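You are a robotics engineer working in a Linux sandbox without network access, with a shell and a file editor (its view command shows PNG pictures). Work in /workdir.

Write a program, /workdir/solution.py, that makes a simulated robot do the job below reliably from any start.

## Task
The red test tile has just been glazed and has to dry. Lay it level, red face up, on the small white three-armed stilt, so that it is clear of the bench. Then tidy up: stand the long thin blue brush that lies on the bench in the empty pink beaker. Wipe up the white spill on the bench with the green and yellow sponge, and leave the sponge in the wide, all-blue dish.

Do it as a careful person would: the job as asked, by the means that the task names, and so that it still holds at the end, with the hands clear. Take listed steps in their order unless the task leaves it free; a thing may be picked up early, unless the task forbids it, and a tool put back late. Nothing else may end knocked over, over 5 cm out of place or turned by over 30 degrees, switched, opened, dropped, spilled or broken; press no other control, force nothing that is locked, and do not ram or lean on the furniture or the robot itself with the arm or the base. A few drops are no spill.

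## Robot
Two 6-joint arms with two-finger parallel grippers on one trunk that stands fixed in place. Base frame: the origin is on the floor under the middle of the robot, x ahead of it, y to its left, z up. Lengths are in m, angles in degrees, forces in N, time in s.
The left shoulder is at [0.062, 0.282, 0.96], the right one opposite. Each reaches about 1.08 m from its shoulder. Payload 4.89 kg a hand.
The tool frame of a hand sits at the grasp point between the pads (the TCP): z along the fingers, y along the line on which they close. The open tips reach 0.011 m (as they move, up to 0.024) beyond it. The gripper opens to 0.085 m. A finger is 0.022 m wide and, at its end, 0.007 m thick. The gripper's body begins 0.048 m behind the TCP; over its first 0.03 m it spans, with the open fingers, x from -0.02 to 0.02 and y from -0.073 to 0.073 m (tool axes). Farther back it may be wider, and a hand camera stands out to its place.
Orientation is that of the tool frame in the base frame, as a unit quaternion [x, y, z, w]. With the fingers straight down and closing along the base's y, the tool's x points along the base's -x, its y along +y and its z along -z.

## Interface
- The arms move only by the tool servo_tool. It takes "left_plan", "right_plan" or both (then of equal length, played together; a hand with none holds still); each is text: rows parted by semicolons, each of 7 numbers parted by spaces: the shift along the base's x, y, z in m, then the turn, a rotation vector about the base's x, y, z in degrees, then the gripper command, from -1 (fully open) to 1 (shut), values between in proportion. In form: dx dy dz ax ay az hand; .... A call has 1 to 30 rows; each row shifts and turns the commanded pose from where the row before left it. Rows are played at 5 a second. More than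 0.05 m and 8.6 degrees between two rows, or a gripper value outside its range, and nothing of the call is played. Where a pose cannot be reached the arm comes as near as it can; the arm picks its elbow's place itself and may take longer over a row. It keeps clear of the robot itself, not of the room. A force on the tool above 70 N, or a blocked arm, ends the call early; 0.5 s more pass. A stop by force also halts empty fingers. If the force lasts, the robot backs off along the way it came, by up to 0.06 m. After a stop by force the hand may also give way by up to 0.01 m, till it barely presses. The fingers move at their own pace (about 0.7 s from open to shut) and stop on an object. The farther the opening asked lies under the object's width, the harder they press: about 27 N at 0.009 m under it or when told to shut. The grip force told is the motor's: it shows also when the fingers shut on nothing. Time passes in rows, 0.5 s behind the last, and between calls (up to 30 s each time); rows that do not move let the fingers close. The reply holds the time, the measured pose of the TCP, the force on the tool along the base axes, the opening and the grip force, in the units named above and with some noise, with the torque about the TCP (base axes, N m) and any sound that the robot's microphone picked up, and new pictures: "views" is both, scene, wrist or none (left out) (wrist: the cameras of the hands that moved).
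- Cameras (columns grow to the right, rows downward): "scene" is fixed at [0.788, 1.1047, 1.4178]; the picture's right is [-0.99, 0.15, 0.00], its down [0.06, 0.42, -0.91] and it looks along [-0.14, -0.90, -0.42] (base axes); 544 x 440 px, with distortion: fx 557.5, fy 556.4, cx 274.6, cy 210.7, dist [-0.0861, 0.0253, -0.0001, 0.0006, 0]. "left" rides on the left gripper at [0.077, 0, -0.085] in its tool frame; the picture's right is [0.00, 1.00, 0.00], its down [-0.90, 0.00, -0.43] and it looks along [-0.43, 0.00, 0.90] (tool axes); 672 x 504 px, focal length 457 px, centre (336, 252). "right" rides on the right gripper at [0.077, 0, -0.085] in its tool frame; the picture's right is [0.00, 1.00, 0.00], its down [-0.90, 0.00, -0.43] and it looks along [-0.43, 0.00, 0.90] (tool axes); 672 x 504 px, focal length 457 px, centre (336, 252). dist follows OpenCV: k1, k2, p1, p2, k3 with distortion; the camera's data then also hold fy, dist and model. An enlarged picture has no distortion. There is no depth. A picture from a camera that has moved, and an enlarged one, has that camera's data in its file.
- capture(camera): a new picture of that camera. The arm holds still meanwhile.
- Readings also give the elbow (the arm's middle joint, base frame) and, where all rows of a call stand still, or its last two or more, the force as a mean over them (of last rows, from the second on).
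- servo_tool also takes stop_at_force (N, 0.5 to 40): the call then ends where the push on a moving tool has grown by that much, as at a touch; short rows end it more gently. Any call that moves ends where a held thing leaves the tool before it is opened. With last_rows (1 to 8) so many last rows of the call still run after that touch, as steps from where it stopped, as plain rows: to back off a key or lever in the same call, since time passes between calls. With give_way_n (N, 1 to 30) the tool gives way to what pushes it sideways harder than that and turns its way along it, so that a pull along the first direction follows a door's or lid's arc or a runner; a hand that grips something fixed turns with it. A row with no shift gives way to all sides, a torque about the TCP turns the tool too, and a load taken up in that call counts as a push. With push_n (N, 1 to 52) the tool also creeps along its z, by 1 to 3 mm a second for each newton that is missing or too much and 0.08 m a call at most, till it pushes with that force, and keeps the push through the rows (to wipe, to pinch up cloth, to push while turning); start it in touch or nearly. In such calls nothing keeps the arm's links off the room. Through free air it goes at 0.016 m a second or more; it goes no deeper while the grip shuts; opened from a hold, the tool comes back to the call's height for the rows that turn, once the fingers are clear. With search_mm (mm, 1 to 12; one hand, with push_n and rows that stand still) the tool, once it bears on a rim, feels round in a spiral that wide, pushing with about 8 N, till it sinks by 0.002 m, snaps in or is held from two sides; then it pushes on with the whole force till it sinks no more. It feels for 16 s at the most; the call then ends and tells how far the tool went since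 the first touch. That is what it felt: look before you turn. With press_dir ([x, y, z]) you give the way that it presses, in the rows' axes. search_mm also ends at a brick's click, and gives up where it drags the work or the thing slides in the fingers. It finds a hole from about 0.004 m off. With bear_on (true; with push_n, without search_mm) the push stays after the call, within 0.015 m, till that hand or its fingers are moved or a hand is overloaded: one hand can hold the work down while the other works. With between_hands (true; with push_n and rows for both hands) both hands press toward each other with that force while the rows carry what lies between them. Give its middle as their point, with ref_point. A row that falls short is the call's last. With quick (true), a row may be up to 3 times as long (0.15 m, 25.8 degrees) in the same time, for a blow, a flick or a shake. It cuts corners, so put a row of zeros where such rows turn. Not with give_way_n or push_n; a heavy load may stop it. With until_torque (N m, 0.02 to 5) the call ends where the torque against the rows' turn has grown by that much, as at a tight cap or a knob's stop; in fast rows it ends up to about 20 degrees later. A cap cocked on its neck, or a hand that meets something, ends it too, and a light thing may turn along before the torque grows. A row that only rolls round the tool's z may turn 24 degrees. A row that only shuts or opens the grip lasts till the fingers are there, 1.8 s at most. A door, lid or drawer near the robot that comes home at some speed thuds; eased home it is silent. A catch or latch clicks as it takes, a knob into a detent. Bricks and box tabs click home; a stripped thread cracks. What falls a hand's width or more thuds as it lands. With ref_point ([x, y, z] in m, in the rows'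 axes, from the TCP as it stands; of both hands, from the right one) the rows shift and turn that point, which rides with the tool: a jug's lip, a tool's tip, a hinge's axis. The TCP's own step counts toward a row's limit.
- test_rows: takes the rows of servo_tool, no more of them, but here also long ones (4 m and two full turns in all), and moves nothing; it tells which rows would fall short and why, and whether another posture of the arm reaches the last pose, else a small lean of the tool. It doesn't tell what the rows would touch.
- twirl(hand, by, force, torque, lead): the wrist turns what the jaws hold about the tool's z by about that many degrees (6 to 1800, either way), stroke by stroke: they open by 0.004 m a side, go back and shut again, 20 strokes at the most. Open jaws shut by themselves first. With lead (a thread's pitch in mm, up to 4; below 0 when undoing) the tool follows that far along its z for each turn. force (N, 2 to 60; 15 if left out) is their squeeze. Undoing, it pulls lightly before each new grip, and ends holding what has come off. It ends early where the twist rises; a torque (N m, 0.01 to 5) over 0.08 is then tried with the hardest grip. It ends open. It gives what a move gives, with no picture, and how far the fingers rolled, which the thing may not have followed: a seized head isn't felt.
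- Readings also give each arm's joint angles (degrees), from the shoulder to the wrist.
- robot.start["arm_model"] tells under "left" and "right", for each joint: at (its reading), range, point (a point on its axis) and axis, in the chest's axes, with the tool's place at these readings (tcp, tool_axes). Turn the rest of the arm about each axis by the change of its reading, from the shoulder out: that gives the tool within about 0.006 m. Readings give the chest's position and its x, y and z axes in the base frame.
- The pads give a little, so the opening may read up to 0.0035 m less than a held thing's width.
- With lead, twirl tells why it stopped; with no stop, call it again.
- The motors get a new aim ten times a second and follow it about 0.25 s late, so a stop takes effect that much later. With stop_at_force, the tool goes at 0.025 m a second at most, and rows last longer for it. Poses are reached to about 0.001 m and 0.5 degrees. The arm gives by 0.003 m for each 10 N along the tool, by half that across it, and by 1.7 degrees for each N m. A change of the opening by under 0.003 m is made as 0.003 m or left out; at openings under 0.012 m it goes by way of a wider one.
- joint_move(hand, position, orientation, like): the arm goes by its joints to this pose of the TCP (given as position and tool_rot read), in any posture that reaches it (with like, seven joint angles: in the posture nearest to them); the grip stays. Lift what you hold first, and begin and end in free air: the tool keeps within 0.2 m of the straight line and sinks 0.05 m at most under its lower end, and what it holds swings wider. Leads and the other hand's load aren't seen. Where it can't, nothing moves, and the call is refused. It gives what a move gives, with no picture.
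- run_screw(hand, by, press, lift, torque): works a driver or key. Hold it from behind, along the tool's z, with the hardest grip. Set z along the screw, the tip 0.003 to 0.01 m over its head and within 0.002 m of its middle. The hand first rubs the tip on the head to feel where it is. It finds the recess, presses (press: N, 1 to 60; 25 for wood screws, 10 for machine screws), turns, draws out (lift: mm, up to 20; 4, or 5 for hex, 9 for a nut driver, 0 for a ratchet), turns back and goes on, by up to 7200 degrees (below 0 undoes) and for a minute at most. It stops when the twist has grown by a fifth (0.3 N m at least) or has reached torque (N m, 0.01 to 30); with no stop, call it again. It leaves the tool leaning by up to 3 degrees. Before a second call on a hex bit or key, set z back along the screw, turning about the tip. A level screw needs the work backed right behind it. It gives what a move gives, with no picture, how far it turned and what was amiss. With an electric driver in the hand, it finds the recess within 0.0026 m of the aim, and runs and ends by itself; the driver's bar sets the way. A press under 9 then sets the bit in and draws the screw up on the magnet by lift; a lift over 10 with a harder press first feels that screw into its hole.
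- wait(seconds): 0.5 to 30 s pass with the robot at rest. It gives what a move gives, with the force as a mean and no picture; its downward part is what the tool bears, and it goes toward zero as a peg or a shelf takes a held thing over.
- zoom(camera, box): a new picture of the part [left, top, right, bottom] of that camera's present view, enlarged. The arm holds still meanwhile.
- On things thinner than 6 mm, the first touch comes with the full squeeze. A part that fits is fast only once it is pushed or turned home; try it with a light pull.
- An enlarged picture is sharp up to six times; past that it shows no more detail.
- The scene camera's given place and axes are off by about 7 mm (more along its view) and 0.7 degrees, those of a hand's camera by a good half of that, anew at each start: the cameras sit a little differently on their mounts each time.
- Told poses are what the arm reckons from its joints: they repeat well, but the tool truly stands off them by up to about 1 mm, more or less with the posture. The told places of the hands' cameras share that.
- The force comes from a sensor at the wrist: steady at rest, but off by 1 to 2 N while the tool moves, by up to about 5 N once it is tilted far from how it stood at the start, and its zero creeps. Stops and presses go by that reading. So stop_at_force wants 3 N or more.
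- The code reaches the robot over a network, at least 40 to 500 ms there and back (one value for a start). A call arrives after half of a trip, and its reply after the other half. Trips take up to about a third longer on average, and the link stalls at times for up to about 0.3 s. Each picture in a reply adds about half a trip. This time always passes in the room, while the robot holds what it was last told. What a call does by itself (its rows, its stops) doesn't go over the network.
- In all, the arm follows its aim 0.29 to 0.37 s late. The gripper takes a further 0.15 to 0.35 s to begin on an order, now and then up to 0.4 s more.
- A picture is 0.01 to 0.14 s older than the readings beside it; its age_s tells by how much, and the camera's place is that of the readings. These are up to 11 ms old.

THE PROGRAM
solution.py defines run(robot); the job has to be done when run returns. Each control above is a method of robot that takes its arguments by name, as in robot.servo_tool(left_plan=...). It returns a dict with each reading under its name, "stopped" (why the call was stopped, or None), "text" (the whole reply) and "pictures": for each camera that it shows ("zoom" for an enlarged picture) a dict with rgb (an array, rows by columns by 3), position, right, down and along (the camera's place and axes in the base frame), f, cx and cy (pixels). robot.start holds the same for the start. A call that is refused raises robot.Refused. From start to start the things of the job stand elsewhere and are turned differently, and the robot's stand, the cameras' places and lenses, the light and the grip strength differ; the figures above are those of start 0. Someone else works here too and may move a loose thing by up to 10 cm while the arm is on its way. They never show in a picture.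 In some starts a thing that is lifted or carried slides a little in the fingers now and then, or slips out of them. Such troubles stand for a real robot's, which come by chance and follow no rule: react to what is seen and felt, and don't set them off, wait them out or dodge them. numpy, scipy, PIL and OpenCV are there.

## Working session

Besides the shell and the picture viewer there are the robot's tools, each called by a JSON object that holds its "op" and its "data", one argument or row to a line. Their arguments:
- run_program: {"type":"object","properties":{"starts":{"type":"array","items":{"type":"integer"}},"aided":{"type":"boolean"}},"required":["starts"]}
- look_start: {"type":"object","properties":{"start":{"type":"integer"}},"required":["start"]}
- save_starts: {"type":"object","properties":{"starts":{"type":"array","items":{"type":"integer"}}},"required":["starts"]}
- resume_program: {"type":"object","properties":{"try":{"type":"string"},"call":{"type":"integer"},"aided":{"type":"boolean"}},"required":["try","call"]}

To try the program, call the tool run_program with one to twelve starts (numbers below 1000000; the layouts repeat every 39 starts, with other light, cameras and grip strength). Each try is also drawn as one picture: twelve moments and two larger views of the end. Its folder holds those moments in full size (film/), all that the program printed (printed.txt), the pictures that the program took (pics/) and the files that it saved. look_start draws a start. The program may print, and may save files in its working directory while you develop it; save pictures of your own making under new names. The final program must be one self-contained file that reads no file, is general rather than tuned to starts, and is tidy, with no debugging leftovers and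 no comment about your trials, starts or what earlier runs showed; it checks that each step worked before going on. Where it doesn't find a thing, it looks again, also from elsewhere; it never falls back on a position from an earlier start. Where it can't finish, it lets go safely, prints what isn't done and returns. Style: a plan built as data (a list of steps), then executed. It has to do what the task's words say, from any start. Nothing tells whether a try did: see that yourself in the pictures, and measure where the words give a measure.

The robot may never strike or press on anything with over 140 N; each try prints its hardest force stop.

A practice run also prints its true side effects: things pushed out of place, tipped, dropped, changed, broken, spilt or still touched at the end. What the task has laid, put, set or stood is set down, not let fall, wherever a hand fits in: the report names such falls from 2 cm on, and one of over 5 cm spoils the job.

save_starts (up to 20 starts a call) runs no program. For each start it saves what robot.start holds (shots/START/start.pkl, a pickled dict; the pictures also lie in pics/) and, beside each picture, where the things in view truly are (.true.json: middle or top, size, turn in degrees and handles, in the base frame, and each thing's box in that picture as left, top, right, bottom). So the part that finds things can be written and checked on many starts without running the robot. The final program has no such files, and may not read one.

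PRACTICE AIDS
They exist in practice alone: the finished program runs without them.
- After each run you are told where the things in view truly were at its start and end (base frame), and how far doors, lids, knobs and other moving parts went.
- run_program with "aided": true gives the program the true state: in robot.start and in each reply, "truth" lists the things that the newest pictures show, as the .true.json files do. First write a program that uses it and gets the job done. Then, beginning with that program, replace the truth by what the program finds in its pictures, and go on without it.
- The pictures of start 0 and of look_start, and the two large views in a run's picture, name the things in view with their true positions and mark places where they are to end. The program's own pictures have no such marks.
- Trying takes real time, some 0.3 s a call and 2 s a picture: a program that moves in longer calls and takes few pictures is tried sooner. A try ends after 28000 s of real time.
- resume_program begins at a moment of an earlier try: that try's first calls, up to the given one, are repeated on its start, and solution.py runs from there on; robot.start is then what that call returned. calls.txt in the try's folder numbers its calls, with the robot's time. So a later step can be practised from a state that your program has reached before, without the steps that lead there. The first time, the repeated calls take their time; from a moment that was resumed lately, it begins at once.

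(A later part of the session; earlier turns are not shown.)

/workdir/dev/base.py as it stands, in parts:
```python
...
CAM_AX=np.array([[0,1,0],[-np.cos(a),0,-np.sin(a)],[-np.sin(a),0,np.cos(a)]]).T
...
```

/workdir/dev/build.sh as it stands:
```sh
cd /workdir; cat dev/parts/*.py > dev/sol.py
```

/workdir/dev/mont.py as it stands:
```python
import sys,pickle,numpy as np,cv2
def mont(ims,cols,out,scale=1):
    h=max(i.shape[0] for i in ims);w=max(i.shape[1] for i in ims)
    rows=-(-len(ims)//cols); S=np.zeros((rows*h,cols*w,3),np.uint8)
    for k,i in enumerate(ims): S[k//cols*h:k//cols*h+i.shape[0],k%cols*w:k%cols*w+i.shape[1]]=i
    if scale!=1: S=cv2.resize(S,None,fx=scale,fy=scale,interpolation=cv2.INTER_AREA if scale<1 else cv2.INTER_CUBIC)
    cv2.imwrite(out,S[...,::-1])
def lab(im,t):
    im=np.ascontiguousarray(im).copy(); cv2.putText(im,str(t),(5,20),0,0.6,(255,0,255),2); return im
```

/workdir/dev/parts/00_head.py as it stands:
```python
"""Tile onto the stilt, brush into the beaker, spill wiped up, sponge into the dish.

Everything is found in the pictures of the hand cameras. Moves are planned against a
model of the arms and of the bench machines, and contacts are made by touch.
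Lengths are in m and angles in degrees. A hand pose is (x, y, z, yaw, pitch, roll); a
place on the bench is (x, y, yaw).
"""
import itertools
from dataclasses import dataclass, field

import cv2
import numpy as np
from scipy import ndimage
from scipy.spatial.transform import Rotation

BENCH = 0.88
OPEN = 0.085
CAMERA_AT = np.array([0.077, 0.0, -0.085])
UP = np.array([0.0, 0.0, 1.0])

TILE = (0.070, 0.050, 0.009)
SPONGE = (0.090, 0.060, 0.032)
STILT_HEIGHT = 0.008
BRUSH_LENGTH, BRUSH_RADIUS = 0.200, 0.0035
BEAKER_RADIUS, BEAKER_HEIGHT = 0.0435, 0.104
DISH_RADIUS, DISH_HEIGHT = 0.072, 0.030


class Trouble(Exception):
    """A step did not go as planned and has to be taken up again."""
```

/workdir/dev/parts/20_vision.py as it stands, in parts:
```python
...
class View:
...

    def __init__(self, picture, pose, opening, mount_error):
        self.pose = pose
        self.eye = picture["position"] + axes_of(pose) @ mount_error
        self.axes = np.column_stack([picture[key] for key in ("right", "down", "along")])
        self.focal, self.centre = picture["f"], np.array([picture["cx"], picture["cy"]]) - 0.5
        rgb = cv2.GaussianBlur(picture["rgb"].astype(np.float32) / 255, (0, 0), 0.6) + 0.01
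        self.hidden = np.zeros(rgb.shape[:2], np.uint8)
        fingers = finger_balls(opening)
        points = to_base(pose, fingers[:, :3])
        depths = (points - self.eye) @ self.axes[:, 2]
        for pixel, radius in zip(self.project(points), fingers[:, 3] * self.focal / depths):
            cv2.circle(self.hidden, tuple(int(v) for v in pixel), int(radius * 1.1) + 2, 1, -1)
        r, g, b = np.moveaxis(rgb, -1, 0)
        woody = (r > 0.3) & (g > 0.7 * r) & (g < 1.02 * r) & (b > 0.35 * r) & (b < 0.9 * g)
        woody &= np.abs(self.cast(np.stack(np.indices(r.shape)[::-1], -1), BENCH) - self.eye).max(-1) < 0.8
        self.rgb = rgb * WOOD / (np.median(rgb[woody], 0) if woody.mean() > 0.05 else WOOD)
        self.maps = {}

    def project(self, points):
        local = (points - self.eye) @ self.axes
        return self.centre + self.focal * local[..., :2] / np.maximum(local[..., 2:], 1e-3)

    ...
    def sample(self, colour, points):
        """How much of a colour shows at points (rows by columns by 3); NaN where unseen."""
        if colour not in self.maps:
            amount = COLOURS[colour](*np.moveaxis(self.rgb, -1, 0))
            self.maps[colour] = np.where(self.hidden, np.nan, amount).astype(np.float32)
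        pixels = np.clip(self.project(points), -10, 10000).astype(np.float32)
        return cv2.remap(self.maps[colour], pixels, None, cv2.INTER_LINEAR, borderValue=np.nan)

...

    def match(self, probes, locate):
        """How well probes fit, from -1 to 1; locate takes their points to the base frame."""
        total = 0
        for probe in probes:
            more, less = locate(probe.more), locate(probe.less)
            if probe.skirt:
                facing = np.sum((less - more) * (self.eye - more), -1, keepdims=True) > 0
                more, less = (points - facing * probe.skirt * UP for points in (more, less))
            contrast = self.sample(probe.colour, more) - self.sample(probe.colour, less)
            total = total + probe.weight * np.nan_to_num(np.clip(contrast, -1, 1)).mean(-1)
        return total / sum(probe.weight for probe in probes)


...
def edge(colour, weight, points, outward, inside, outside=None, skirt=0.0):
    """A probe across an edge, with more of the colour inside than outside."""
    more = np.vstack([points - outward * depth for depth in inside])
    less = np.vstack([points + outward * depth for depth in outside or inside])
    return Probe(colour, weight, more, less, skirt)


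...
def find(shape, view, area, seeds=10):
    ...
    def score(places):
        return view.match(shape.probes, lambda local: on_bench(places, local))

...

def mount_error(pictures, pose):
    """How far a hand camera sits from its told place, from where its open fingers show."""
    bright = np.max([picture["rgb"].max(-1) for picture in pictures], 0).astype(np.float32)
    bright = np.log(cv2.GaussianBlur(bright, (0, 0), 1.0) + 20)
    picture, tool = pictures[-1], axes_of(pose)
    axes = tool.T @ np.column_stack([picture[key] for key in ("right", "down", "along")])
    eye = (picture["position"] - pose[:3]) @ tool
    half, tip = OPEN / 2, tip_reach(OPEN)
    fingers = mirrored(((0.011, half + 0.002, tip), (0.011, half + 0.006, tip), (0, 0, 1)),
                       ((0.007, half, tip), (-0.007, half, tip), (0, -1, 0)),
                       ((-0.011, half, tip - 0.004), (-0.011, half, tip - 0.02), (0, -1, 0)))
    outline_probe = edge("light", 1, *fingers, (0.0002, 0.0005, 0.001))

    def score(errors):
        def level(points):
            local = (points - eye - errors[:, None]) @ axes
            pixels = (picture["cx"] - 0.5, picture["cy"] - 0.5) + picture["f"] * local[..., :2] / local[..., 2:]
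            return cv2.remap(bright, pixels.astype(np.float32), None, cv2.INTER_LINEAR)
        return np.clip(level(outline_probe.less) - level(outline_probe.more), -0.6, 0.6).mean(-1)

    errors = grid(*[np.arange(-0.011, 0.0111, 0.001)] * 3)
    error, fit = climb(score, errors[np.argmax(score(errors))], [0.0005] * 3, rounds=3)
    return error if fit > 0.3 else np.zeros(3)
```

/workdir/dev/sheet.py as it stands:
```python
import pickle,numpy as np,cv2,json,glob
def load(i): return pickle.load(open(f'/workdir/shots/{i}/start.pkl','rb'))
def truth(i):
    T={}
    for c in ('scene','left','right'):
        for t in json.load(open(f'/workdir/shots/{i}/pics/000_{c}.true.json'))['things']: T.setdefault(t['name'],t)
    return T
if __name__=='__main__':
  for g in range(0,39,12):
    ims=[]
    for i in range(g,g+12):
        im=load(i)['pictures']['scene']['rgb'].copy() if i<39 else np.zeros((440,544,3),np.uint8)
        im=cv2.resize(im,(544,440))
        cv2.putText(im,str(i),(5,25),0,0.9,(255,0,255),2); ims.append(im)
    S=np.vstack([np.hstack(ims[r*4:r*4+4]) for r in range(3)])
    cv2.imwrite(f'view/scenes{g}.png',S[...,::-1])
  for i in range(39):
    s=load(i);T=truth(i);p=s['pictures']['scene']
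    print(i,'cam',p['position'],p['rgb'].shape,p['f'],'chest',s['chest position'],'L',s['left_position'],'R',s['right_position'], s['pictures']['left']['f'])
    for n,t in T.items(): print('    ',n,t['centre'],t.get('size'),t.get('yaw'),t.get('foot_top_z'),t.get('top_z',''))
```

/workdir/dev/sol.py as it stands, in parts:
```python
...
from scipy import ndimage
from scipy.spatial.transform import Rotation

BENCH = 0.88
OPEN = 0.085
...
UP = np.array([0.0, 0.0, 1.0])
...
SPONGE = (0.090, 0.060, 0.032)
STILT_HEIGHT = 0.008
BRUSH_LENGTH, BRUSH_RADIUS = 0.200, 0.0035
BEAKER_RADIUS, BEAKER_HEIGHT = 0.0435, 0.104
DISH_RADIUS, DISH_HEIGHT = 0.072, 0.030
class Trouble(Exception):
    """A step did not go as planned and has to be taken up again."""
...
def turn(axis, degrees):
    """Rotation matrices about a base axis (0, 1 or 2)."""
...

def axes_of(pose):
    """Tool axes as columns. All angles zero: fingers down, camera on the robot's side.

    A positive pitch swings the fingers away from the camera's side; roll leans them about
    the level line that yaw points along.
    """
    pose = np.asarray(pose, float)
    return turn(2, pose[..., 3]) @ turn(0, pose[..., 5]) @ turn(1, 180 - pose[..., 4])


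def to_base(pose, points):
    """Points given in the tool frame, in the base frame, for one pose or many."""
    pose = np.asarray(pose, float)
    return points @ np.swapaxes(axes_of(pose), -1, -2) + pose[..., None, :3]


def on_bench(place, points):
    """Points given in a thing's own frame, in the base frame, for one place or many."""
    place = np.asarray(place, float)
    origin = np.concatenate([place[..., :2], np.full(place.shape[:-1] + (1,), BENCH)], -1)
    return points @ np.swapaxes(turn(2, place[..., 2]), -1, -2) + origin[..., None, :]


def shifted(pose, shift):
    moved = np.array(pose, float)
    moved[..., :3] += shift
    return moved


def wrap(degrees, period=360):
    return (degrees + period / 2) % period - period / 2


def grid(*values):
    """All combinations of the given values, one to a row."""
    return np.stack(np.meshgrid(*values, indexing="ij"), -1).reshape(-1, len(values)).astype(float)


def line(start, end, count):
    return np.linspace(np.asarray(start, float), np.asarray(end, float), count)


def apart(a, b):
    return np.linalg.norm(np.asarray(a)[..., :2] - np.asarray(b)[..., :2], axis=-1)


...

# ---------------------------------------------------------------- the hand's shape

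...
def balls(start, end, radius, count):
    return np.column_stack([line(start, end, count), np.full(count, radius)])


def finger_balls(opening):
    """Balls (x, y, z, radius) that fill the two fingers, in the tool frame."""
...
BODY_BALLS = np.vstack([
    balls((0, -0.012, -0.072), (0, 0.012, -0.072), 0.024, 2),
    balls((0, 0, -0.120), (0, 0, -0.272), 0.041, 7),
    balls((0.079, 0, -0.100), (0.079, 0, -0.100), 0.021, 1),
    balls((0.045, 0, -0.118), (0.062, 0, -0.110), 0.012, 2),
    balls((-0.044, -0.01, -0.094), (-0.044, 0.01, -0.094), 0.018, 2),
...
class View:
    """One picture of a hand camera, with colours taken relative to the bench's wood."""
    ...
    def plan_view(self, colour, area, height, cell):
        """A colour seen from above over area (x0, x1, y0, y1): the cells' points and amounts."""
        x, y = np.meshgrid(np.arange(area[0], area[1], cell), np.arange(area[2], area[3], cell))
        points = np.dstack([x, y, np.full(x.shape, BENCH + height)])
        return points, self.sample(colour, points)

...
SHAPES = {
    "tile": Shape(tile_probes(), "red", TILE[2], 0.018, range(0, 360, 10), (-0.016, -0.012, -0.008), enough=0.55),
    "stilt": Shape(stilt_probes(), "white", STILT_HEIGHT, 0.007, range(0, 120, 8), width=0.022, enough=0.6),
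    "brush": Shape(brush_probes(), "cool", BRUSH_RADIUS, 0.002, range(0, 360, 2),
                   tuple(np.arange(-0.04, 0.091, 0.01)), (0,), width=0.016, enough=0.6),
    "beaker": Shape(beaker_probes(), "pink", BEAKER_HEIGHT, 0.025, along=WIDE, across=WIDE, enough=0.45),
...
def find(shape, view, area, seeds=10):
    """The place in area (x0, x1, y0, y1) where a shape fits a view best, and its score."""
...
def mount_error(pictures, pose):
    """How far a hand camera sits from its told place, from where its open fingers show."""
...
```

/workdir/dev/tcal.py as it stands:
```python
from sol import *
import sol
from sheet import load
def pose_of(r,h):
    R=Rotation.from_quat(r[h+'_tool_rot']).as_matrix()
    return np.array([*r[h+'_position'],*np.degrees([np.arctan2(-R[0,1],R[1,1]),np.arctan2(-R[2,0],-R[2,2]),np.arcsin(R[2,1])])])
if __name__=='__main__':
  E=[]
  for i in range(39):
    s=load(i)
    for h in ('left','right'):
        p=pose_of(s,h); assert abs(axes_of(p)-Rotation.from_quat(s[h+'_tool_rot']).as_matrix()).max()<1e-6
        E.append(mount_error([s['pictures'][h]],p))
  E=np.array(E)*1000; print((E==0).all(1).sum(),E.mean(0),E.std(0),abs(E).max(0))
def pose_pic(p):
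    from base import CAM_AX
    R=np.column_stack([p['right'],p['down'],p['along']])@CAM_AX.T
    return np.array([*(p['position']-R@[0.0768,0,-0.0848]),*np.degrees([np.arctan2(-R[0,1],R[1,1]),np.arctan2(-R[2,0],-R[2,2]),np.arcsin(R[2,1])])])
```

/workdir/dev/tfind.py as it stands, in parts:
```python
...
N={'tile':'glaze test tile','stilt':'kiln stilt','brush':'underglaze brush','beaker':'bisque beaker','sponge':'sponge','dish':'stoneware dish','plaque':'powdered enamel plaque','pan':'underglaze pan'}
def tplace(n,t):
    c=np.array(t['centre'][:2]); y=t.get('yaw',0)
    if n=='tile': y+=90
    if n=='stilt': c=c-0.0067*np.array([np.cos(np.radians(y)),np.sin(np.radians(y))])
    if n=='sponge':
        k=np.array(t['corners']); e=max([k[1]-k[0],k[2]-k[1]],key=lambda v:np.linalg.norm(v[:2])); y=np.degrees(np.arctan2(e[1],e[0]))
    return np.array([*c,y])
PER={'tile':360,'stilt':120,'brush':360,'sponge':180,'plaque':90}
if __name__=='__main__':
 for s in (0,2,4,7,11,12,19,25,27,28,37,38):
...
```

```bash
cd /workdir/dev; cat > lay.py <<'E'
from sheet import *
from tfind import *
def offset(i):
    T=truth(i)
    if 'clay extruder ram' in T: return np.array(T['clay extruder ram']['centre'][:2])-(0.76,-0.18)
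    if 'tile press ram' in T: return np.array(T['tile press ram']['centre'][:2])-(0.765,0.1)
    if 'tile press lever' in T: return np.array(T['tile press lever']['pivot'][:2])-(0.79,0.058)
if __name__=='__main__':
  for i in range(39):
    T=truth(i); off=offset(i)
    if off is None: print(i,list(T)); off=np.zeros(2)
    s=f'{i:2d} {off[0]:.2f},{off[1]:.2f}'
    for n in N:
        if N[n] in T:
            p=tplace(n,T[N[n]]); s+=f' {n[:3]} {p[0]-off[0]:.2f},{p[1]-off[1]:.2f}'+(f',{wrap(p[2],PER[n]):.0f}' if n in ('tile','brush','sponge') else '')
    print(s.replace('0.','.'))
E
python3 lay.py
```

```text
0 ['glaze test tile', 'kiln stilt', 'underglaze brush', 'bisque beaker', 'sponge', 'stoneware dish', 'powdered enamel plaque']
 0 .00,.00 til .67,.08,-32 sti .84,.01 bru .85,.35,-7 bea .73,.56 spo .95,.14,-38 dis .89,-.38 pla .71,.28
1 ['glaze test tile', 'kiln stilt', 'underglaze brush', 'bisque beaker', 'sponge', 'stoneware dish', 'powdered enamel plaque']
 1 .00,.00 til .65,.12,-171 sti .63,-.03 bru .80,.26,137 bea .72,.52 spo .91,-.01,-59 dis .85,-.44 pla .68,.23
2 ['glaze test tile', 'kiln stilt', 'underglaze brush', 'bisque beaker', 'sponge', 'stoneware dish']
 2 .00,.00 til .89,.06,-59 sti .89,-.07 bru .86,.20,-141 bea .68,.44 spo .72,-.03,82 dis .86,-.42
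3 ['glaze test tile', 'kiln stilt', 'underglaze brush', 'bisque beaker', 'sponge', 'stoneware dish', 'underglaze pan', 'powdered enamel plaque']
 3 .00,.00 til .65,-.04,8 sti .82,.00 bru .76,.12,-81 bea .62,.48 spo .88,.15,66 dis .84,-.43 pla .65,.18 pan .68,-.38
4 ['glaze test tile', 'kiln stilt', 'underglaze brush', 'bisque beaker', 'sponge', 'stoneware dish', 'powdered enamel plaque']
 4 .00,.00 til .75,-.07,-143 sti .67,.02 bru .89,.16,-162 bea .92,.46 spo .90,-.11,11 dis .92,-.30 pla .75,.18
5 ['glaze test tile', 'kiln stilt', 'underglaze brush', 'bisque beaker', 'sponge', 'stoneware dish', 'powdered enamel plaque']
 5 .00,.00 til .68,.11,79 sti .59,-.02 bru .79,.33,-14 bea .65,.44 spo .81,.18,1 dis .86,-.26 pla .70,.23
6 ['glaze test tile', 'kiln stilt', 'underglaze brush', 'bisque beaker', 'sponge', 'stoneware dish', 'powdered enamel plaque']
 6 .00,.00 til .65,-.01,-18 sti .77,.16 bru .87,.08,85 bea .77,.50 spo .97,.01,6 dis .89,-.28 pla .70,.23
7 ['glaze test tile', 'kiln stilt', 'underglaze brush', 'bisque beaker', 'sponge', 'stoneware dish', 'underglaze pan']
 7 .00,.00 til .82,-.01,-18 sti .62,.03 bru .86,.19,-120 bea .92,.48 spo 1.02,.01,3 dis .85,-.46 pan .78,-.33
8 ['glaze test tile', 'kiln stilt', 'underglaze brush', 'bisque beaker', 'sponge', 'stoneware dish', 'powdered enamel plaque']
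 8 .00,.00 til .60,.05,95 sti .83,.12 bru .80,.26,-54 bea .72,.42 spo .83,.00,-5 dis .80,-.44 pla .62,.23
9 ['glaze test tile', 'kiln stilt', 'underglaze brush', 'bisque beaker', 'sponge', 'stoneware dish', 'powdered enamel plaque']
 9 .00,.00 til .59,-.11,-133 sti .64,.02 bru .78,.13,66 bea .73,.39 spo .83,-.10,57 dis .85,-.42 pla .68,.18
10 ['glaze test tile', 'kiln stilt', 'underglaze brush', 'bisque beaker', 'sponge', 'stoneware dish', 'powdered enamel plaque']
10 .00,.00 til .59,.11,1 sti .66,.29 bru .78,.27,-57 bea .54,.52 spo .84,.11,-82 dis .79,-.39 pla .58,.26
11 ['glaze test tile', 'kiln stilt', 'underglaze brush', 'bisque beaker', 'sponge', 'stoneware dish', 'powdered enamel plaque']
11 .00,.00 til .75,.10,-7 sti .92,.09 bru .83,.19,94 bea .67,.51 spo .73,-.01,-68 dis .99,-.28 pla .70,.23
12 ['glaze test tile', 'kiln stilt', 'underglaze brush', 'bisque beaker', 'sponge', 'stoneware dish']
12 .00,.00 til .79,-.08,83 sti .71,-.01 bru .97,.14,-92 bea .81,.40 spo .86,.08,2 dis .88,-.42
13 ['glaze test tile', 'kiln stilt', 'underglaze brush', 'bisque beaker', 'sponge', 'stoneware dish', 'powdered enamel plaque']
13 .00,.00 til .72,-.05,-95 sti .56,-.00 bru .67,.07,178 bea .76,.25 spo .91,.00,-6 dis .79,-.37 pla .63,.23
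14 ['glaze test tile', 'kiln stilt', 'underglaze brush', 'bisque beaker', 'sponge', 'stoneware dish', 'powdered enamel plaque', 'underglaze pan']
14 .00,.00 til .59,.23,-180 sti .66,-.01 bru .78,.22,-57 bea .73,.48 spo .98,.06,-50 dis .98,-.23 pla .67,.28 pan .69,-.28
15 ['glaze test tile', 'kiln stilt', 'underglaze brush', 'bisque beaker', 'sponge', 'stoneware dish', 'powdered enamel plaque']
15 .00,.00 til .79,.12,-10 sti .59,.06 bru .83,.30,86 bea .60,.46 spo .69,.13,-80 dis .84,-.36 pla .66,.28
16 ['glaze test tile', 'kiln stilt', 'underglaze brush', 'bisque beaker', 'sponge', 'stoneware dish']
16 .00,.00 til .66,-.06,48 sti .86,.27 bru .84,.14,-63 bea .80,.43 spo .90,-.03,67 dis .85,-.36
17 .20,.05 til .56,-.08,-111 sti .40,-.06 bru .63,.12,-99 bea .43,.38 spo .48,.07,-35 dis .61,-.51 pla .45,.18 pan .48,-.38
18 ['glaze test tile', 'kiln stilt', 'underglaze brush', 'bisque beaker', 'sponge', 'stoneware dish', 'underglaze pan']
18 .00,.00 til .62,.01,-135 sti .54,.20 bru .76,.17,123 bea .62,.50 spo .93,.06,-69 dis .80,-.34 pan .65,-.28
19 ['glaze test tile', 'kiln stilt', 'underglaze brush', 'bisque beaker', 'sponge', 'stoneware dish', 'powdered enamel plaque']
19 .00,.00 til .84,-.07,47 sti .63,.07 bru .92,.22,-162 bea .69,.35 spo 1.04,-.04,-27 dis .98,-.33 pla .70,.18
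20 ['glaze test tile', 'kiln stilt', 'underglaze brush', 'bisque beaker', 'sponge', 'stoneware dish', 'powdered enamel plaque']
20 .00,.00 til .68,.03,100 sti .63,.29 bru .80,.14,-3 bea .73,.42 spo .88,.03,-82 dis .83,-.31 pla .68,.23
21 ['glaze test tile', 'kiln stilt', 'underglaze brush', 'bisque beaker', 'sponge', 'stoneware dish']
21 .00,.00 til .70,.09,-170 sti .61,.17 bru .87,.31,10 bea .77,.41 spo .94,-.01,19 dis .85,-.37
22 ['glaze test tile', 'kiln stilt', 'underglaze brush', 'bisque beaker', 'sponge', 'stoneware dish']
22 .00,.00 til .54,.17,-123 sti .64,.04 bru .81,.26,-94 bea .67,.56 spo .84,.09,68 dis .83,-.24
23 .20,.05 til .36,.11,27 sti .35,-.07 bru .52,.11,175 bea .49,.38 spo .71,-.05,6 dis .55,-.51 pla .42,.18 pan .45,-.38
24 ['glaze test tile', 'kiln stilt', 'underglaze brush', 'bisque beaker', 'sponge', 'stoneware dish']
24 .00,.00 til .77,.11,130 sti .57,.06 bru .70,.09,90 bea .68,.40 spo .82,-.02,63 dis .77,-.46
25 ['glaze test tile', 'kiln stilt', 'underglaze brush', 'bisque beaker', 'sponge', 'stoneware dish']
25 .00,.00 til .73,.04,80 sti .64,.34 bru .88,.19,-86 bea .83,.45 spo 1.01,.01,-80 dis .90,-.38
26 ['glaze test tile', 'kiln stilt', 'underglaze brush', 'bisque beaker', 'sponge', 'stoneware dish']
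26 .00,.00 til .65,-.06,41 sti .89,.23 bru .82,.01,49 bea .92,.47 spo 1.00,.02,-14 dis .85,-.45
27 ['glaze test tile', 'kiln stilt', 'underglaze brush', 'bisque beaker', 'sponge', 'stoneware dish', 'powdered enamel plaque', 'underglaze pan']
27 .00,.00 til .66,.11,156 sti .81,.30 bru .92,.27,75 bea .73,.40 spo 1.03,.07,48 dis .83,-.33 pla .69,.28 pan .72,-.28
28 .00,.00 til .41,-.01,-69 sti .34,.06 bru .55,.12,69 bea .45,.45 spo .85,-.02,31 dis .62,-.34 pla .45,.18 pan .48,-.38
29 ['glaze test tile', 'kiln stilt', 'underglaze brush', 'bisque beaker', 'sponge', 'stoneware dish', 'powdered enamel plaque']
29 .00,.00 til .70,.15,29 sti .63,.01 bru .88,.20,112 bea .83,.43 spo .92,-.01,-7 dis .87,-.37 pla .71,.23
30 ['glaze test tile', 'kiln stilt', 'underglaze brush', 'bisque beaker', 'sponge', 'stoneware dish', 'underglaze pan', 'clay slug']
30 .00,.00 til .64,.11,-35 sti .75,-.03 bru .89,.18,-128 bea .86,.45 spo .85,-.03,-83 dis .97,-.28 pan .77,-.33
31 ['glaze test tile', 'kiln stilt', 'underglaze brush', 'bisque beaker', 'sponge', 'stoneware dish', 'powdered enamel plaque']
31 .00,.00 til .68,-.08,-137 sti .53,.04 bru .75,.26,116 bea .56,.45 spo .83,-.09,58 dis .79,-.48 pla .61,.18
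32 ['glaze test tile', 'kiln stilt', 'underglaze brush', 'bisque beaker', 'sponge', 'stoneware dish', 'powdered enamel plaque', 'underglaze pan']
32 .00,.00 til .68,-.00,116 sti .72,.17 bru .83,.20,-53 bea .66,.39 spo .90,.01,-89 dis .81,-.48 pla .63,.21 pan .66,-.35
33 ['glaze test tile', 'kiln stilt', 'underglaze brush', 'bisque beaker', 'sponge', 'stoneware dish', 'powdered enamel plaque']
33 .00,.00 til .65,-.07,109 sti .84,.26 bru .64,.05,178 bea .75,.45 spo .90,-.04,53 dis .84,-.46 pla .66,.18
34 ['glaze test tile', 'kiln stilt', 'underglaze brush', 'bisque beaker', 'sponge', 'stoneware dish']
34 .00,.00 til .73,.10,90 sti .60,.19 bru .84,.27,29 bea .69,.45 spo .79,-.02,86 dis .85,-.35
35 ['glaze test tile', 'kiln stilt', 'underglaze brush', 'bisque beaker', 'sponge', 'stoneware dish', 'underglaze pan', 'clay slug']
35 .00,.00 til .68,.04,141 sti .57,.18 bru .87,.03,-25 bea .77,.48 spo .90,.16,-10 dis .79,-.42 pan .66,-.31
36 ['glaze test tile', 'kiln stilt', 'underglaze brush', 'bisque beaker', 'sponge', 'stoneware dish', 'underglaze pan', 'powdered enamel plaque', 'clay slug']
36 .00,.00 til .69,-.08,137 sti .78,.05 bru .85,-.07,79 bea .67,.36 spo .88,.10,86 dis .84,-.41 pla .67,.18 pan .70,-.38
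37 ['glaze test tile', 'kiln stilt', 'underglaze brush', 'bisque beaker', 'sponge', 'stoneware dish', 'underglaze pan', 'powdered enamel plaque', 'clay slug']
37 .00,.00 til .77,.16,-23 sti .70,.06 bru .86,.00,-78 bea .67,.33 spo 1.03,.01,24 dis .75,-.46 pla .66,.23 pan .69,-.33
38 ['glaze test tile', 'kiln stilt', 'underglaze brush', 'bisque beaker', 'sponge', 'stoneware dish']
38 .00,.00 til .59,.08,-128 sti .75,.20 bru .87,.34,-124 bea .74,.33 spo .97,.01,-79 dis .85,-.46
```

```bash
cd /workdir/dev; python3 - <<'E'
from sheet import *
s=load(0)
for j in s['arm_model']['left']['joints'] if 'joints' in s['arm_model']['left'] else [s['arm_model']['left']]: print(j)
print([ (j.get('range')) for j in s['arm_model']['right']['joints']])
p=s['pictures']['scene']; print({k:v for k,v in p.items() if k!='rgb'})
E
cat > offs.py <<'E'
from lay import *
import sol
O={}
for i in range(39):
    s=load(i); p=dict(s['pictures']['scene'])
    K=np.array([[p['f'],0,p['cx']],[0,p.get('fy',p['f']),p['cy']],[0,0,1]])
    p['rgb']=cv2.undistort(p['rgb'],K,np.array(p['dist']))
    v=View(p,np.array([0,0,5,0,0,0.]),OPEN,np.zeros(3)); v.hidden[:]=0
    best=[]
    for vv in [v]+[View(s['pictures'][h],pose_of(s,h),OPEN,mount_error([s['pictures'][h]],pose_of(s,h))) for h in ('right','left')]:
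        e,sc=find(SHAPES['extruder'],vv,(.6,1.3,-.3,.0),4)
        best.append((np.round(e[:2]-(.69,-.18),3) if e is not None else None,round(sc,2)))
    T=truth(i)
    print(i,best,[np.round(T[k]['centre'][:2],3) for k in ('powdered enamel plaque','underglaze pan') if k in T])
E
python3 offs.py 2>&1 | sed 's/array//g; s/ \+/ /g'
```

```text
{'at': [-0.67, -8.17, 0.0, 82.82, 74.57, 90.01, -0.69], 'range': [[-170.0, 170.0], [-95.0, 112.0], [0.0, 0.0], [2.0, 164.0], [-66.0, 273.0], [-170.0, 170.0], [-175.0, 175.0]], 'point': [[0.06, 0.42, 0.0], [0.0616, 0.282, 0.0], [0.0616, 0.282, 0.0], [-0.0003, 0.4123, 0.4207], [0.3777, 0.4167, 0.5244], [0.3791, 0.2897, 0.5244], [0.479, 0.2909, 0.4243]], 'axis': [[0.0, 0.0, -1.0], [-0.0116, 0.9999, 0.0], [0.0, 0.0, 0.0], [-0.0116, 0.9999, 0.0], [0.0116, -0.9999, 0.0], [0.9999, 0.0116, -0.0013], [0.0013, -0.0001, 1.0]], 'slides': [False, False, False, False, False, False, False], 'tcp': [0.4788, 0.2909, 0.2823], 'tool_axes': [[-1.0, 0.0005, 0.0013], [0.0005, 1.0, 0.0001], [-0.0013, 0.0001, -1.0]]}
Traceback (most recent call last):
 File "/workdir/dev/offs.py", line 8, in <module>
 v=View(p,np.([0,0,5,0,0,0.]),OPEN,np.zeros(3)); v.hidden[:]=0
 File "/workdir/dev/sol.py", line 186, in __init__
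 cv2.circle(self.hidden, tuple(int(v) for v in pixel), int(radius * 1.1) + 2, 1, -1)
 ~~~~~~~~~~^^^^^^^^^^^^^^^^^^^^^^^^^^^^^^^^^^^^^^^^^^^^^^^^^^^^^^^^^^^^^^^^^^^^^^^^^
cv2.error: OpenCV(4.12.0) /io/opencv/modules/imgproc/src/drawing.cpp:1912: error: (-215:Assertion failed) radius >= 0 && thickness <= MAX_THICKNESS && 0 <= shift && shift <= XY_SHIFT in function 'circle'
Traceback (most recent call last):
  File "<stdin>", line 4, in <module>
KeyError: 'joints'
```

```bash
cd /workdir/dev; python3 - <<'E'
from sheet import *
s=load(0); print(s['arm_model']['right']['range'])
E
sed -i 's/np.array(\[0,0,5,0,0,0.\])/np.array([0,-50,1,0,0,0.])/' offs.py; python3 offs.py 2>&1 | sed 's/array//g; s/ \+/ /g; s/0\././g'
```

```text
[[-170.0, 170.0], [-95.0, 112.0], [0.0, 0.0], [2.0, 164.0], [-66.0, 273.0], [-170.0, 170.0], [-175.0, 175.0]]
0 [(([.302, .092]), .19), (([ .045, -.031]), .13), (None, .0)] [([.714, .28 ])]
1 [(([.287, .178]), .16), (([.256, .052]), .28), (None, .0)] [([.683, .23 ])]
2 [(([ .219, -.023]), .28), (None, .0), (([.278, .126]), .13)] []
3 [(([.335, .117]), .12), (([.247, .001]), .42), (None, .0)] [([.652, .18 ]), ([ .682, -.38 ])]
4 [(([ .306, -.011]), .19), (([ .199, -.017]), .13), (None, .0)] [([.749, .18 ])]
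5 [(([ .001, -.053]), .14), (([.246, .049]), .36), (None, .0)] [([.697, .23 ])]
6 [(([.255, .148]), .14), (([.244, .048]), .36), (None, .0)] [([.697, .23 ])]
7 [(([.308, .026]), .14), (([.298, .051]), .31), (None, .0)] [([ .779, -.33 ])]
8 [(([.204, .162]), .13), (([.197, .058]), .36), (([.202, .052]), .1)] [([.623, .23 ])]
9 [(([.244, .005]), .25), (([ .249, -. ]), .33), (None, .0)] [([.676, .18 ])]
10 [(([.192, .015]), .19), (([.201, .048]), .36), (None, .0)] [([.58 , .256])]
11 [(([.309, .064]), .16), (([ .265, -.042]), .1), (None, .0)] [([.7 , .23])]
12 [(([ .297, -.003]), .29), (None, .0), (None, .0)] []
13 [(([.202, .029]), .2), (([.194, .047]), .44), (([.194, .049]), .2)] [([.632, .23 ])]
14 [(([.23 , .109]), .18), (([.245, .096]), .24), (None, .0)] [([.665, .28 ]), ([ .695, -.28 ])]
15 [(([.246, .06 ]), .18), (None, .0), (None, .0)] [([.663, .28 ])]
16 [(([.241, .034]), .15), (None, .0), (None, .0)] []
17 [(([ .211, -.004]), .18), (([.203, .05 ]), .47), (([.196, .051]), .14)] [([.647, .23 ]), ([ .677, -.33 ])]
18 [(([.202, .108]), .24), (([.197, .102]), .36), (([.207, .097]), .15)] [([ .646, -.28 ])]
19 [(([ .246, -.003]), .28), (([ .247, -.004]), .31), (([.25 , .139]), .17)] [([.705, .18 ])]
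20 [(([ .244, -.065]), .18), (([.24, .05]), .33), (None, .0)] [([.68, .23])]
21 [(([.245, .058]), .28), (([.249, .046]), .33), (([.249, .043]), .07)] []
22 [(([.199, .114]), .22), (([.2 , .097]), .42), (([.126, .038]), .09)] []
23 [(([.236, .11 ]), .1), (([.203, .054]), .47), (None, .0)] [([.616, .23 ]), ([ .646, -.33 ])]
24 [(([.182, .038]), .31), (([.194, .046]), .37), (([.205, .049]), .17)] []
25 [(([ .287, -.034]), .15), (None, .0), (([.302, .054]), .13)] []
26 [(([.292, .055]), .2), (([.107, .102]), .06), (None, .0)] []
27 [(([.231, .102]), .27), (([.247, .1 ]), .22), (None, .0)] [([.689, .28 ]), ([ .719, -.28 ])]
28 [(([ .029, -.024]), .23), (([.004, . ]), .61), (([-.003, .135]), .16)] [([.45, .18]), ([ .48, -.38])]
29 [(([.289, .039]), .14), (None, .0), (None, .0)] [([.71, .23])]
30 [(([.297, .18 ]), .17), (([ .07 , -.076]), .14), (None, .0)] [([ .772, -.33 ])]
31 [(([ .19 , -.013]), .17), (([ .204, -.003]), .42), (None, .0)] [([.612, .18 ])]
32 [(([.239, .019]), .2), (([ .251, -.001]), .46), (None, .0)] [([.63 , .206]), ([ .66 , -.354])]
33 [(([.264, . ]), .14), (([.249, .004]), .36), (None, .0)] [([.657, .18 ])]
34 [(([.272, .096]), .2), (([ .169, -.058]), .1), (None, .0)] []
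35 [(([.264, .069]), .22), (([.252, .052]), .44), (None, .0)] [([ .66 , -.313])]
36 [(([ .238, -.014]), .19), (([ .254, -.001]), .39), (None, .0)] [([.668, .18 ]), ([ .698, -.38 ])]
37 [(([.248, .037]), .27), (([.253, .053]), .41), (([.17 , .076]), .1)] [([.664, .23 ]), ([ .694, -.33 ])]
38 [(([.233, .082]), .16), (None, .0), (None, .0)] []
```

```bash
cd /workdir/dev/parts; python3 - <<'E'
s=open('10_geom.py').read()
a=s.index('def axes_of(pose):'); b=s.index('def shifted(')
s=s[:a]+'''def frame(axes=np.eye(3), origin=np.zeros(3)):
    """4 x 4 frames from their axes (as columns) and origins."""
    origin = np.asarray(origin, float)
    frames = np.zeros(np.broadcast_shapes(axes.shape[:-2], origin.shape[:-1]) + (4, 4))
    frames[..., :3, :3], frames[..., :3, 3], frames[..., 3, 3] = axes, origin, 1
    return frames


def hand_frame(pose):
    """The tool frame at a pose. All angles zero: fingers down, camera on the robot's side.

    A positive pitch swings the fingers away from the camera's side; roll leans them about
    the level line that yaw points along.
    """
    pose = np.asarray(pose, float)
    return frame(turn(2, pose[..., 3]) @ turn(0, pose[..., 5]) @ turn(1, 180 - pose[..., 4]), pose[..., :3])


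def pose_of(frames):
    angles = (np.arctan2(-frames[..., 0, 1], frames[..., 1, 1]),
              np.arctan2(-frames[..., 2, 0], -frames[..., 2, 2]),
              np.arcsin(np.clip(frames[..., 2, 1], -1, 1)))
    return np.concatenate([frames[..., :3, 3], np.degrees(np.stack(angles, -1))], -1)


def bench_frame(place, height=0.0):
    """The frame of a thing at a place: on its underside, with x along its length."""
    place = np.asarray(place, float)
    return frame(turn(2, place[..., 2]), place * (1, 1, 0) + (BENCH + height) * UP)


def place_of(frames):
    yaw = np.degrees(np.arctan2(frames[..., 1, 0], frames[..., 0, 0]))
    return np.stack([frames[..., 0, 3], frames[..., 1, 3], yaw], -1)


def located(frames, points):
    """Points given in a frame (or in each of many), seen from outside it."""
    return points @ np.swapaxes(frames[..., :3, :3], -1, -2) + frames[..., None, :3, 3]


'''+s[b:]
a=s.index('def wrap(')
s=s[:a]+'''def backed(pose, distance):
    """A pose drawn back along the fingers."""
    return shifted(pose, -distance * hand_frame(pose)[..., :3, 2])


'''+s[a:]
s=s.replace('''def apart(a, b):''','''def dot(a, b):
    return np.sum(a * b, -1)


def apart(a, b):''')
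s=s.replace("# ---------------------------------------------------------------- the hand's shape","# ---------------------------------------------------------------- the shape of hands and arms")
s=s.rstrip('\n')+'''

LOAD_BALLS = {
    "tile": grid(np.linspace(-0.029, 0.029, 6), np.linspace(-0.019, 0.019, 4), (0.0045,), (0.007,)),
    "sponge": grid(np.linspace(-0.032, 0.032, 4), (-0.016, 0, 0.016), (0.016,), (0.017,)),
    "brush": balls((-0.096, 0, BRUSH_RADIUS), (0.096, 0, BRUSH_RADIUS), 0.004, 17),
}


def moved_balls(frames, parts):
    centres = located(frames, parts[:, :3])
    return np.concatenate([centres, np.broadcast_to(parts[:, 3:], centres.shape[:-1] + (1,))], -1)


class Linkage:
    """The kinematics of one arm (side 1 is left, -1 right), elbow up."""
    UPPER, FORE, SIDESTEP, WRIST, HAND = 0.425, 0.392, 0.134, 0.100, 0.242

    def __init__(self, side):
        self.side, self.base = side, np.array([0.06, 0.42 * side, 0.96])

    def swing(self, frames):
        """The arm's heading, and how far ahead of and above the shoulder the wrist is."""
        x, y, z = np.moveaxis(frames[..., :3, 3] - self.HAND * frames[..., :3, 2] - self.base, -1, 0)
        ahead = np.sqrt(np.maximum(x * x + y * y - self.SIDESTEP ** 2, 1e-6))
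        return np.degrees(np.arctan2(y, x) + self.side * np.arctan2(self.SIDESTEP, ahead)), ahead, z

    def poses(self, frames):
        """Poses of tool frames, with the yaw counted so that the last joint is in its range."""
        poses, heading = pose_of(frames), self.swing(frames)[0]
        poses[..., 3] = heading + wrap(poses[..., 3] - heading)
        return poses

    def posture(self, poses):
        """For each pose: the degrees left to the nearest joint limit, and balls along the links."""
        frames = hand_frame(poses)
        tool_x, tool_z = frames[:, :3, 0], frames[:, :3, 2]
        heading, ahead, height = self.swing(frames)
        out, across, _ = np.moveaxis(turn(2, heading), -1, 0)
        tilt = np.arctan2(-dot(tool_z, out), -tool_z[:, 2])
        wrist_axis = np.cos(tilt)[:, None] * out - np.sin(tilt)[:, None] * UP
        ahead, height = ahead - self.WRIST * np.cos(tilt), height + self.WRIST * np.sin(tilt)
        cosine = (ahead ** 2 + height ** 2 - self.UPPER ** 2 - self.FORE ** 2) / (2 * self.UPPER * self.FORE)
        bend = np.arccos(np.clip(cosine, -1, 1))
        rise = np.arctan2(height, ahead) + np.arctan2(self.FORE * np.sin(bend), self.UPPER + self.FORE * np.cos(bend))
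        twist = np.degrees(np.arctan2(dot(tool_x, np.cross(tool_z, wrist_axis)), -dot(tool_x, wrist_axis)))
        twist = poses[:, 3] - heading + wrap(twist - poses[:, 3] + heading)
        nod = 90 + np.degrees(bend - rise - tilt)
        slack = np.min([np.degrees(bend) - 12, 145 - np.degrees(bend), 168 - np.abs(twist), nod + 45, 200 - nod,
                        65 - np.degrees(np.abs(np.arcsin(dot(tool_z, across)))), 80 - np.abs(heading)], 0)
        elbow = self.base + self.UPPER * (np.cos(rise)[:, None] * out + np.sin(rise)[:, None] * UP)
        wrist = self.base + ahead[:, None] * out + height[:, None] * UP
        inward = -self.side * across
        corner = wrist + self.SIDESTEP * inward
        links = [(elbow - 0.02 * inward, elbow + 0.15 * inward, 0.062, 3), (elbow, wrist, 0.048, 9),
                 (wrist - 0.03 * inward, corner, 0.043, 5),
                 (corner - 0.03 * wrist_axis, corner + self.WRIST * wrist_axis, 0.043, 4)]
        parts = [np.dstack([np.linspace(start, end, count, axis=1), np.full((len(poses), count), radius)])
                 for start, end, radius, count in links]
        return slack, np.concatenate(parts + [moved_balls(frames, BODY_BALLS)], 1)


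'''
open('10_geom.py','w').write(s)

s=open('20_vision.py').read()
s=s.replace('''    def __init__(self, picture, pose, opening, mount_error):
        self.pose = pose
        self.eye = picture["position"] + axes_of(pose) @ mount_error
''','''    def __init__(self, picture, tool, mount_error, in_the_way):
        self.eye = picture["position"] + tool[:3, :3] @ mount_error
''')
s=s.replace('''        fingers = finger_balls(opening)
        points = to_base(pose, fingers[:, :3])
        depths = (points - self.eye) @ self.axes[:, 2]
        for pixel, radius in zip(self.project(points), fingers[:, 3] * self.focal / depths):
''','''        points = located(tool, in_the_way[:, :3])
        depths = np.maximum((points - self.eye) @ self.axes[:, 2], 0.02)
        for pixel, radius in zip(self.project(points), in_the_way[:, 3] * self.focal / depths):
''')
s=s.replace('''    def match(self, probes, locate):
        """How well probes fit, from -1 to 1; locate takes their points to the base frame."""
        total = 0
        for probe in probes:
            more, less = locate(probe.more), locate(probe.less)
            if probe.skirt:
                facing = np.sum((less - more) * (self.eye - more), -1, keepdims=True) > 0
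                more, less = (points - facing * probe.skirt * UP for points in (more, less))
            contrast = self.sample(probe.colour, more) - self.sample(probe.colour, less)
            total = total + probe.weight * np.nan_to_num(np.clip(contrast, -1, 1)).mean(-1)
        return total / sum(probe.weight for probe in probes)
''','''    def match(self, probes, frames):
        """How well probes fit in each of the frames (-1 to 1), and the share of them in sight."""
        fits, shares = [], []
        for probe in probes:
            more, less = located(frames, probe.more), located(frames, probe.less)
            if probe.skirt:
                facing = dot(less - more, self.eye - more)[..., None] > 0
                more, less = (points - facing * probe.skirt * UP for points in (more, less))
            contrast = np.clip(self.sample(probe.colour, more) - self.sample(probe.colour, less), -1, 1)
            fits.append(np.nan_to_num(contrast).mean(-1))
            shares.append(np.isfinite(contrast).mean(-1))
        weights = [probe.weight for probe in probes]
        return np.average(fits, 0, weights), np.average(shares, 0, weights)
''')
s=s.replace("return view.match(shape.probes, lambda local: on_bench(places, local))","return view.match(shape.probes, bench_frame(places))[0]")
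s=s.replace("def mount_error(pictures, pose):","def mount_error(pictures, tool):")
s=s.replace('''    picture, tool = pictures[-1], axes_of(pose)
    axes = tool.T @ np.column_stack([picture[key] for key in ("right", "down", "along")])
    eye = (picture["position"] - pose[:3]) @ tool
''','''    picture = pictures[-1]
    axes = tool[:3, :3].T @ np.column_stack([picture[key] for key in ("right", "down", "along")])
    eye = (picture["position"] - tool[:3, 3]) @ tool[:3, :3]
''')
open('20_vision.py','w').write(s)
E
cat > 30_world.py <<'E'
# ---------------------------------------------------------------- the workshop

def block(x0, x1, y0, y1, top, bottom=0.0):
    """A solid is (x, y, yaw, half length, half width, corner radius, bottom, top)."""
    return ((x0 + x1) / 2, (y0 + y1) / 2, 0, (x1 - x0) / 2, (y1 - y0) / 2, 0, bottom, top)


def post(x, y, radius, top, bottom=0.0):
    return (x, y, 0, 0, 0, radius, bottom, top)


def lever(foot, tip, y, radius):
    """A rod that leans from foot (x, height) to tip, as a stack of posts."""
    ends = line(foot, tip, 7)
    return [post((a[0] + b[0]) / 2, y, radius, b[1], a[1]) for a, b in zip(ends, ends[1:])]


# The fittings of the bench, measured from the middle of the extruder's front edge.
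FITTINGS = np.array([
    # extruder
    block(0, 0.203, -0.082, 0.082, 0.006), block(0, 0.203, -0.061, 0.061, 0.12),
    block(0.01, 0.195, -0.035, 0.035, 0.215), block(0.045, 0.195, -0.03, 0.03, 0.335),
    post(0.07, 0, 0.012, 0.385), *lever((0.105, 0.29), (0.01, 0.58), -0.043, 0.02),
    # tile press
    block(-0.005, 0.195, 0.195, 0.365, 0.017), block(0.013, 0.136, 0.218, 0.342, 0.033),
    post(0.162, 0.223, 0.015, 0.21), post(0.162, 0.337, 0.015, 0.21),
    block(0.038, 0.113, 0.23, 0.33, 0.105, 0.088), block(0.045, 0.145, 0.252, 0.308, 0.21, 0.145),
    block(0.142, 0.182, 0.205, 0.355, 0.21, 0.155), post(0.075, 0.28, 0.011, 0.26),
    *lever((0.11, 0.162), (0.025, 0.475), 0.238, 0.018),
    # banding wheel, pug mill, wedging slab with its lumps and jars, clay scraps, back board
    post(0.08, 0.55, 0.08, 0.085), post(0.08, 0.55, 0.112, 0.085, 0.05),
    block(-0.02, 0.19, -0.8, -0.223, 0.045), block(-0.05, 0.27, -0.9, -0.37, 0.35),
    block(-0.335, 0.27, 0.72, 1.2, 0.022), block(-0.3, 0.27, 0.81, 1.2, 0.14),
    post(-0.31, -0.37, 0.045, 0.06), post(-0.24, -0.47, 0.045, 0.06),
    block(0.27, 0.4, -1.2, 1.2, 0.17),
])
WORK_AREA = np.array([-0.42, 0.24, -0.44, 0.75])
BENCH_TOP = block(0.25, 2, -2, 2, 0, -BENCH)
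BODIES = {
    "tile": block(-0.035, 0.035, -0.025, 0.025, 0.018),
    "stilt": post(0, 0, 0.031, STILT_HEIGHT),
    "brush": block(-0.1, 0.1, -0.004, 0.004, 0.008),
    "beaker": post(0, 0, BEAKER_RADIUS, BEAKER_HEIGHT),
    "sponge": block(-0.045, 0.045, -0.03, 0.03, SPONGE[2]),
    "dish": post(0, 0, DISH_RADIUS, DISH_HEIGHT),
    "pan": post(0, 0, 0.031, 0.022),
    "plaque": block(-0.033, 0.033, -0.033, 0.033, 0.015),
}
STANDING_BRUSH = post(0, 0, 0.09, 0.21, 0.1)


def distance(points, solids):
    """From each point to the nearest of the solids; below zero inside one."""
    x, y, yaw, half_x, half_y, radius, bottom, top = np.array(solids, np.float32).T
    points = points.astype(np.float32)
    dx, dy, height = points[..., 0, None] - x, points[..., 1, None] - y, points[..., 2, None] - BENCH
    cos, sin = np.cos(np.radians(yaw)), np.sin(np.radians(yaw))
    u, v = np.abs(dx * cos + dy * sin) - half_x, np.abs(dy * cos - dx * sin) - half_y

    def beyond(a, b):
        return np.sqrt(np.maximum(a, 0) ** 2 + np.maximum(b, 0) ** 2) + np.minimum(np.maximum(a, b), 0)

    return beyond(beyond(u, v) - radius, np.maximum(bottom - height, height - top)).min(-1)


class World:
    """What is known of the bench: where the extruder stands, and where the loose things lie."""

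    def __init__(self):
        self.anchor = None
        self.places = {}
        self.bodies = dict(BODIES)

    @property
    def area(self):
        return WORK_AREA + np.repeat(self.anchor[:2], 2)

    def solids(self, without=()):
        solids = [(*place, *self.bodies[name][3:]) for name, place in self.places.items() if name not in without]
        if self.anchor is not None:
            solids += list(FITTINGS + np.pad(self.anchor[:2], (0, 6)))
        return solids + [BENCH_TOP if "bench" not in without else post(0, 0, 0, -BENCH, -BENCH)]

    def clearance(self, linkage, poses, front, touching=()):
        """The free room round an arm at each pose; below zero where it can't be there.

        front holds the balls of the fingers and their load, which may meet what is in touching.
        """
        shape, poses = poses.shape[:-1], poses.reshape(-1, 6)
        slack, links = linkage.posture(poses)
        room = np.where(slack > 0, 0.006 + 0.002 * slack, -1.0)
        for parts, without in ((moved_balls(hand_frame(poses), front), touching), (links, ())):
            rows = room > 0
            gaps = distance(parts[rows, :, :3], self.solids(without)) - parts[rows, :, 3]
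            room[rows] = np.minimum(room[rows], gaps.min(-1))
        return room.reshape(shape)

    def route(self, linkage, start, goal, front):
        """Poses to go through from start to goal, on a short way that keeps its distance."""
        nodes = [start, goal]
        for end in (start, goal):
            for via in (shifted(end, 0.05 * UP), shifted(end, 0.14 * UP), backed(end, 0.08), backed(end, 0.2)):
                nodes += [via, shifted(via, (-0.15, 0, 0)), np.array([*via[:3], *(start + goal - end)[3:]])]
        random = np.random.default_rng(0)
        nodes = np.vstack([nodes, shifted(line(start, goal, 120), (-0.06, 0, 0.06))
                           + random.normal(size=(120, 6)) * (0.1, 0.08, 0.06, 40, 20, 4)])
        room = self.clearance(linkage, nodes, front)
        usable = (room > 0.012) | (np.arange(len(nodes)) < 2)
        nodes, room = nodes[usable], room[usable]
        costs = travel_cost(nodes[:, None], nodes) + 0.05
        tried = set()
        while len(tried) < 1500:
            lengths, before = dijkstra(costs, indices=0, return_predecessors=True)
            if np.isinf(lengths[1]):
                break
            path = [1]
            while path[0]:
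                path.insert(0, before[path[0]])
            untried = [leg for leg in zip(path, path[1:]) if leg not in tried]
            if not untried:
                return nodes[path[1:]]
            for a, b in untried:
                tried.add((a, b))
                along = self.clearance(linkage, line(nodes[a], nodes[b], int(costs[a, b] / 0.012)), front)
                passable = along.min() >= min(room[a], room[b], 0.012) - 0.002
                costs[a, b] *= 1 + 60 * np.maximum(0.04 - along, 0).mean() if passable else np.inf
        raise Trouble("there is no free way for the arm")


def travel_cost(a, b):
    return np.linalg.norm((np.asarray(a) - b) * (1, 1, 1, 0.002, 0.004, 0.004), axis=-1)


E
sed -i 's/^from scipy.spatial.transform import Rotation/from scipy.sparse.csgraph import dijkstra\nfrom scipy.spatial.transform import Rotation/' 00_head.py
cd ..; sh build.sh; python3 - <<'E'
from sol import *
import pickle,time
for f in ('../runs/004_start28/shots.pkl','../runs/005_start11/shots.pkl'):
  for c,p,r in pickle.load(open(f,'rb')):
    if c+'_tool_rot' not in r: continue
    print('has readings')
from sheet import load
for i in (0,28):
  s=load(i)
  for h,sd in (('left',1),('right',-1)):
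    L=Linkage(sd); P=L.poses(frame(Rotation.from_quat(s[h+'_tool_rot']).as_matrix(),s[h+'_position']))
    sl,b=L.posture(P[None]); print(P.round(3),sl,b[0,3].round(3),s[h+'_elbow'],s[h+'_joint angles'])
w=World(); w.anchor=np.array([.94,-.13,0]); t=time.time(); print(w.clearance(L,np.tile(P,(1000,1)),finger_balls(.085))[0],time.time()-t)
E
```

```text
[ 0.479  0.291  1.242  0.    -0.115  0.   ] [62.21667771] [-0.     0.419  1.381  0.048] [-0.0001, 0.412, 1.3811] [-0.7, -8.2, 0.0, 82.8, 74.6, 90.0, -0.7]
[ 0.372 -0.11   1.256  0.    -0.229  0.   ] [52.96497142] [ 0.012 -0.444  1.382  0.048] [0.0091, -0.438, 1.382] [27.1, -7.3, 0.0, 80.0, 72.5, 90.0, 27.1]
[ 0.442  0.171  1.217 -0.    -0.     0.   ] [59.79732244] [0.014 0.433 1.382 0.048] [0.0121, 0.4269, 1.3821] [16.0, -6.5, 0.0, 85.2, 78.7, 90.0, 16.0]
[ 0.446 -0.161  1.226  0.     0.115  0.   ] [62.34690072] [ 0.024 -0.431  1.383  0.048] [0.022, -0.424, 1.3831] [17.1, -5.1, 0.0, 82.6, 77.7, 90.0, 17.1]
0.1306938014457658 0.07364416122436523
```

```bash
cd /workdir/dev; cat > tsp.py <<'E'
from sol import *
from mont import *
import pickle
from base import CAM_AX
def tool_pic(p):
    R=np.column_stack([p['right'],p['down'],p['along']])@CAM_AX.T
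    return frame(R,p['position']-R@[0.0768,0,-0.0848])
if __name__=='__main__':
  ims=[]
  for s in (0,2,4,7,11,12,19,25,27,28,37,38):
    S=pickle.load(open(f'../runs/006_start{s}/shots.pkl','rb'))
    V=[View(p,tool_pic(p),np.zeros(3),finger_balls(OPEN)) for c,p,r in S]
    e,sc=find(SHAPES['extruder'],V[1],(.5,1.3,-.4,.1),4); print(s,(e[:2]-(.69,-.18)).round(3),end='; ')
    v=V[2]; pts,a=v.plan_view('white',(e[0]-.31,e[0]-.11,e[1]-.12,e[1]+.08),0,.00125)
    im=cv2.remap(v.rgb,v.project(pts).astype(np.float32),None,cv2.INTER_LINEAR)
    ims+=[lab((np.clip(im*.8,0,1)*255).astype(np.uint8),s),np.dstack([(np.nan_to_num(a,nan=.3)*255).astype(np.uint8)]*3)]
  mont(ims,8,'../view/spill.png')
E
python3 tsp.py
```

```text
0 [0.298 0.102]; 2 [0.268 0.004]; 4 [ 0.294 -0.007]; 7 [0.306 0.046]; 11 [0.305 0.044]; 12 [ 0.301 -0.002]; 19 [ 0.245 -0.003]; 25 [0.354 0.055]; 27 [0.257 0.1  ]; 28 [ 0.    -0.007]; 37 [0.255 0.057]; 38 [0.257 0.049]; 
```

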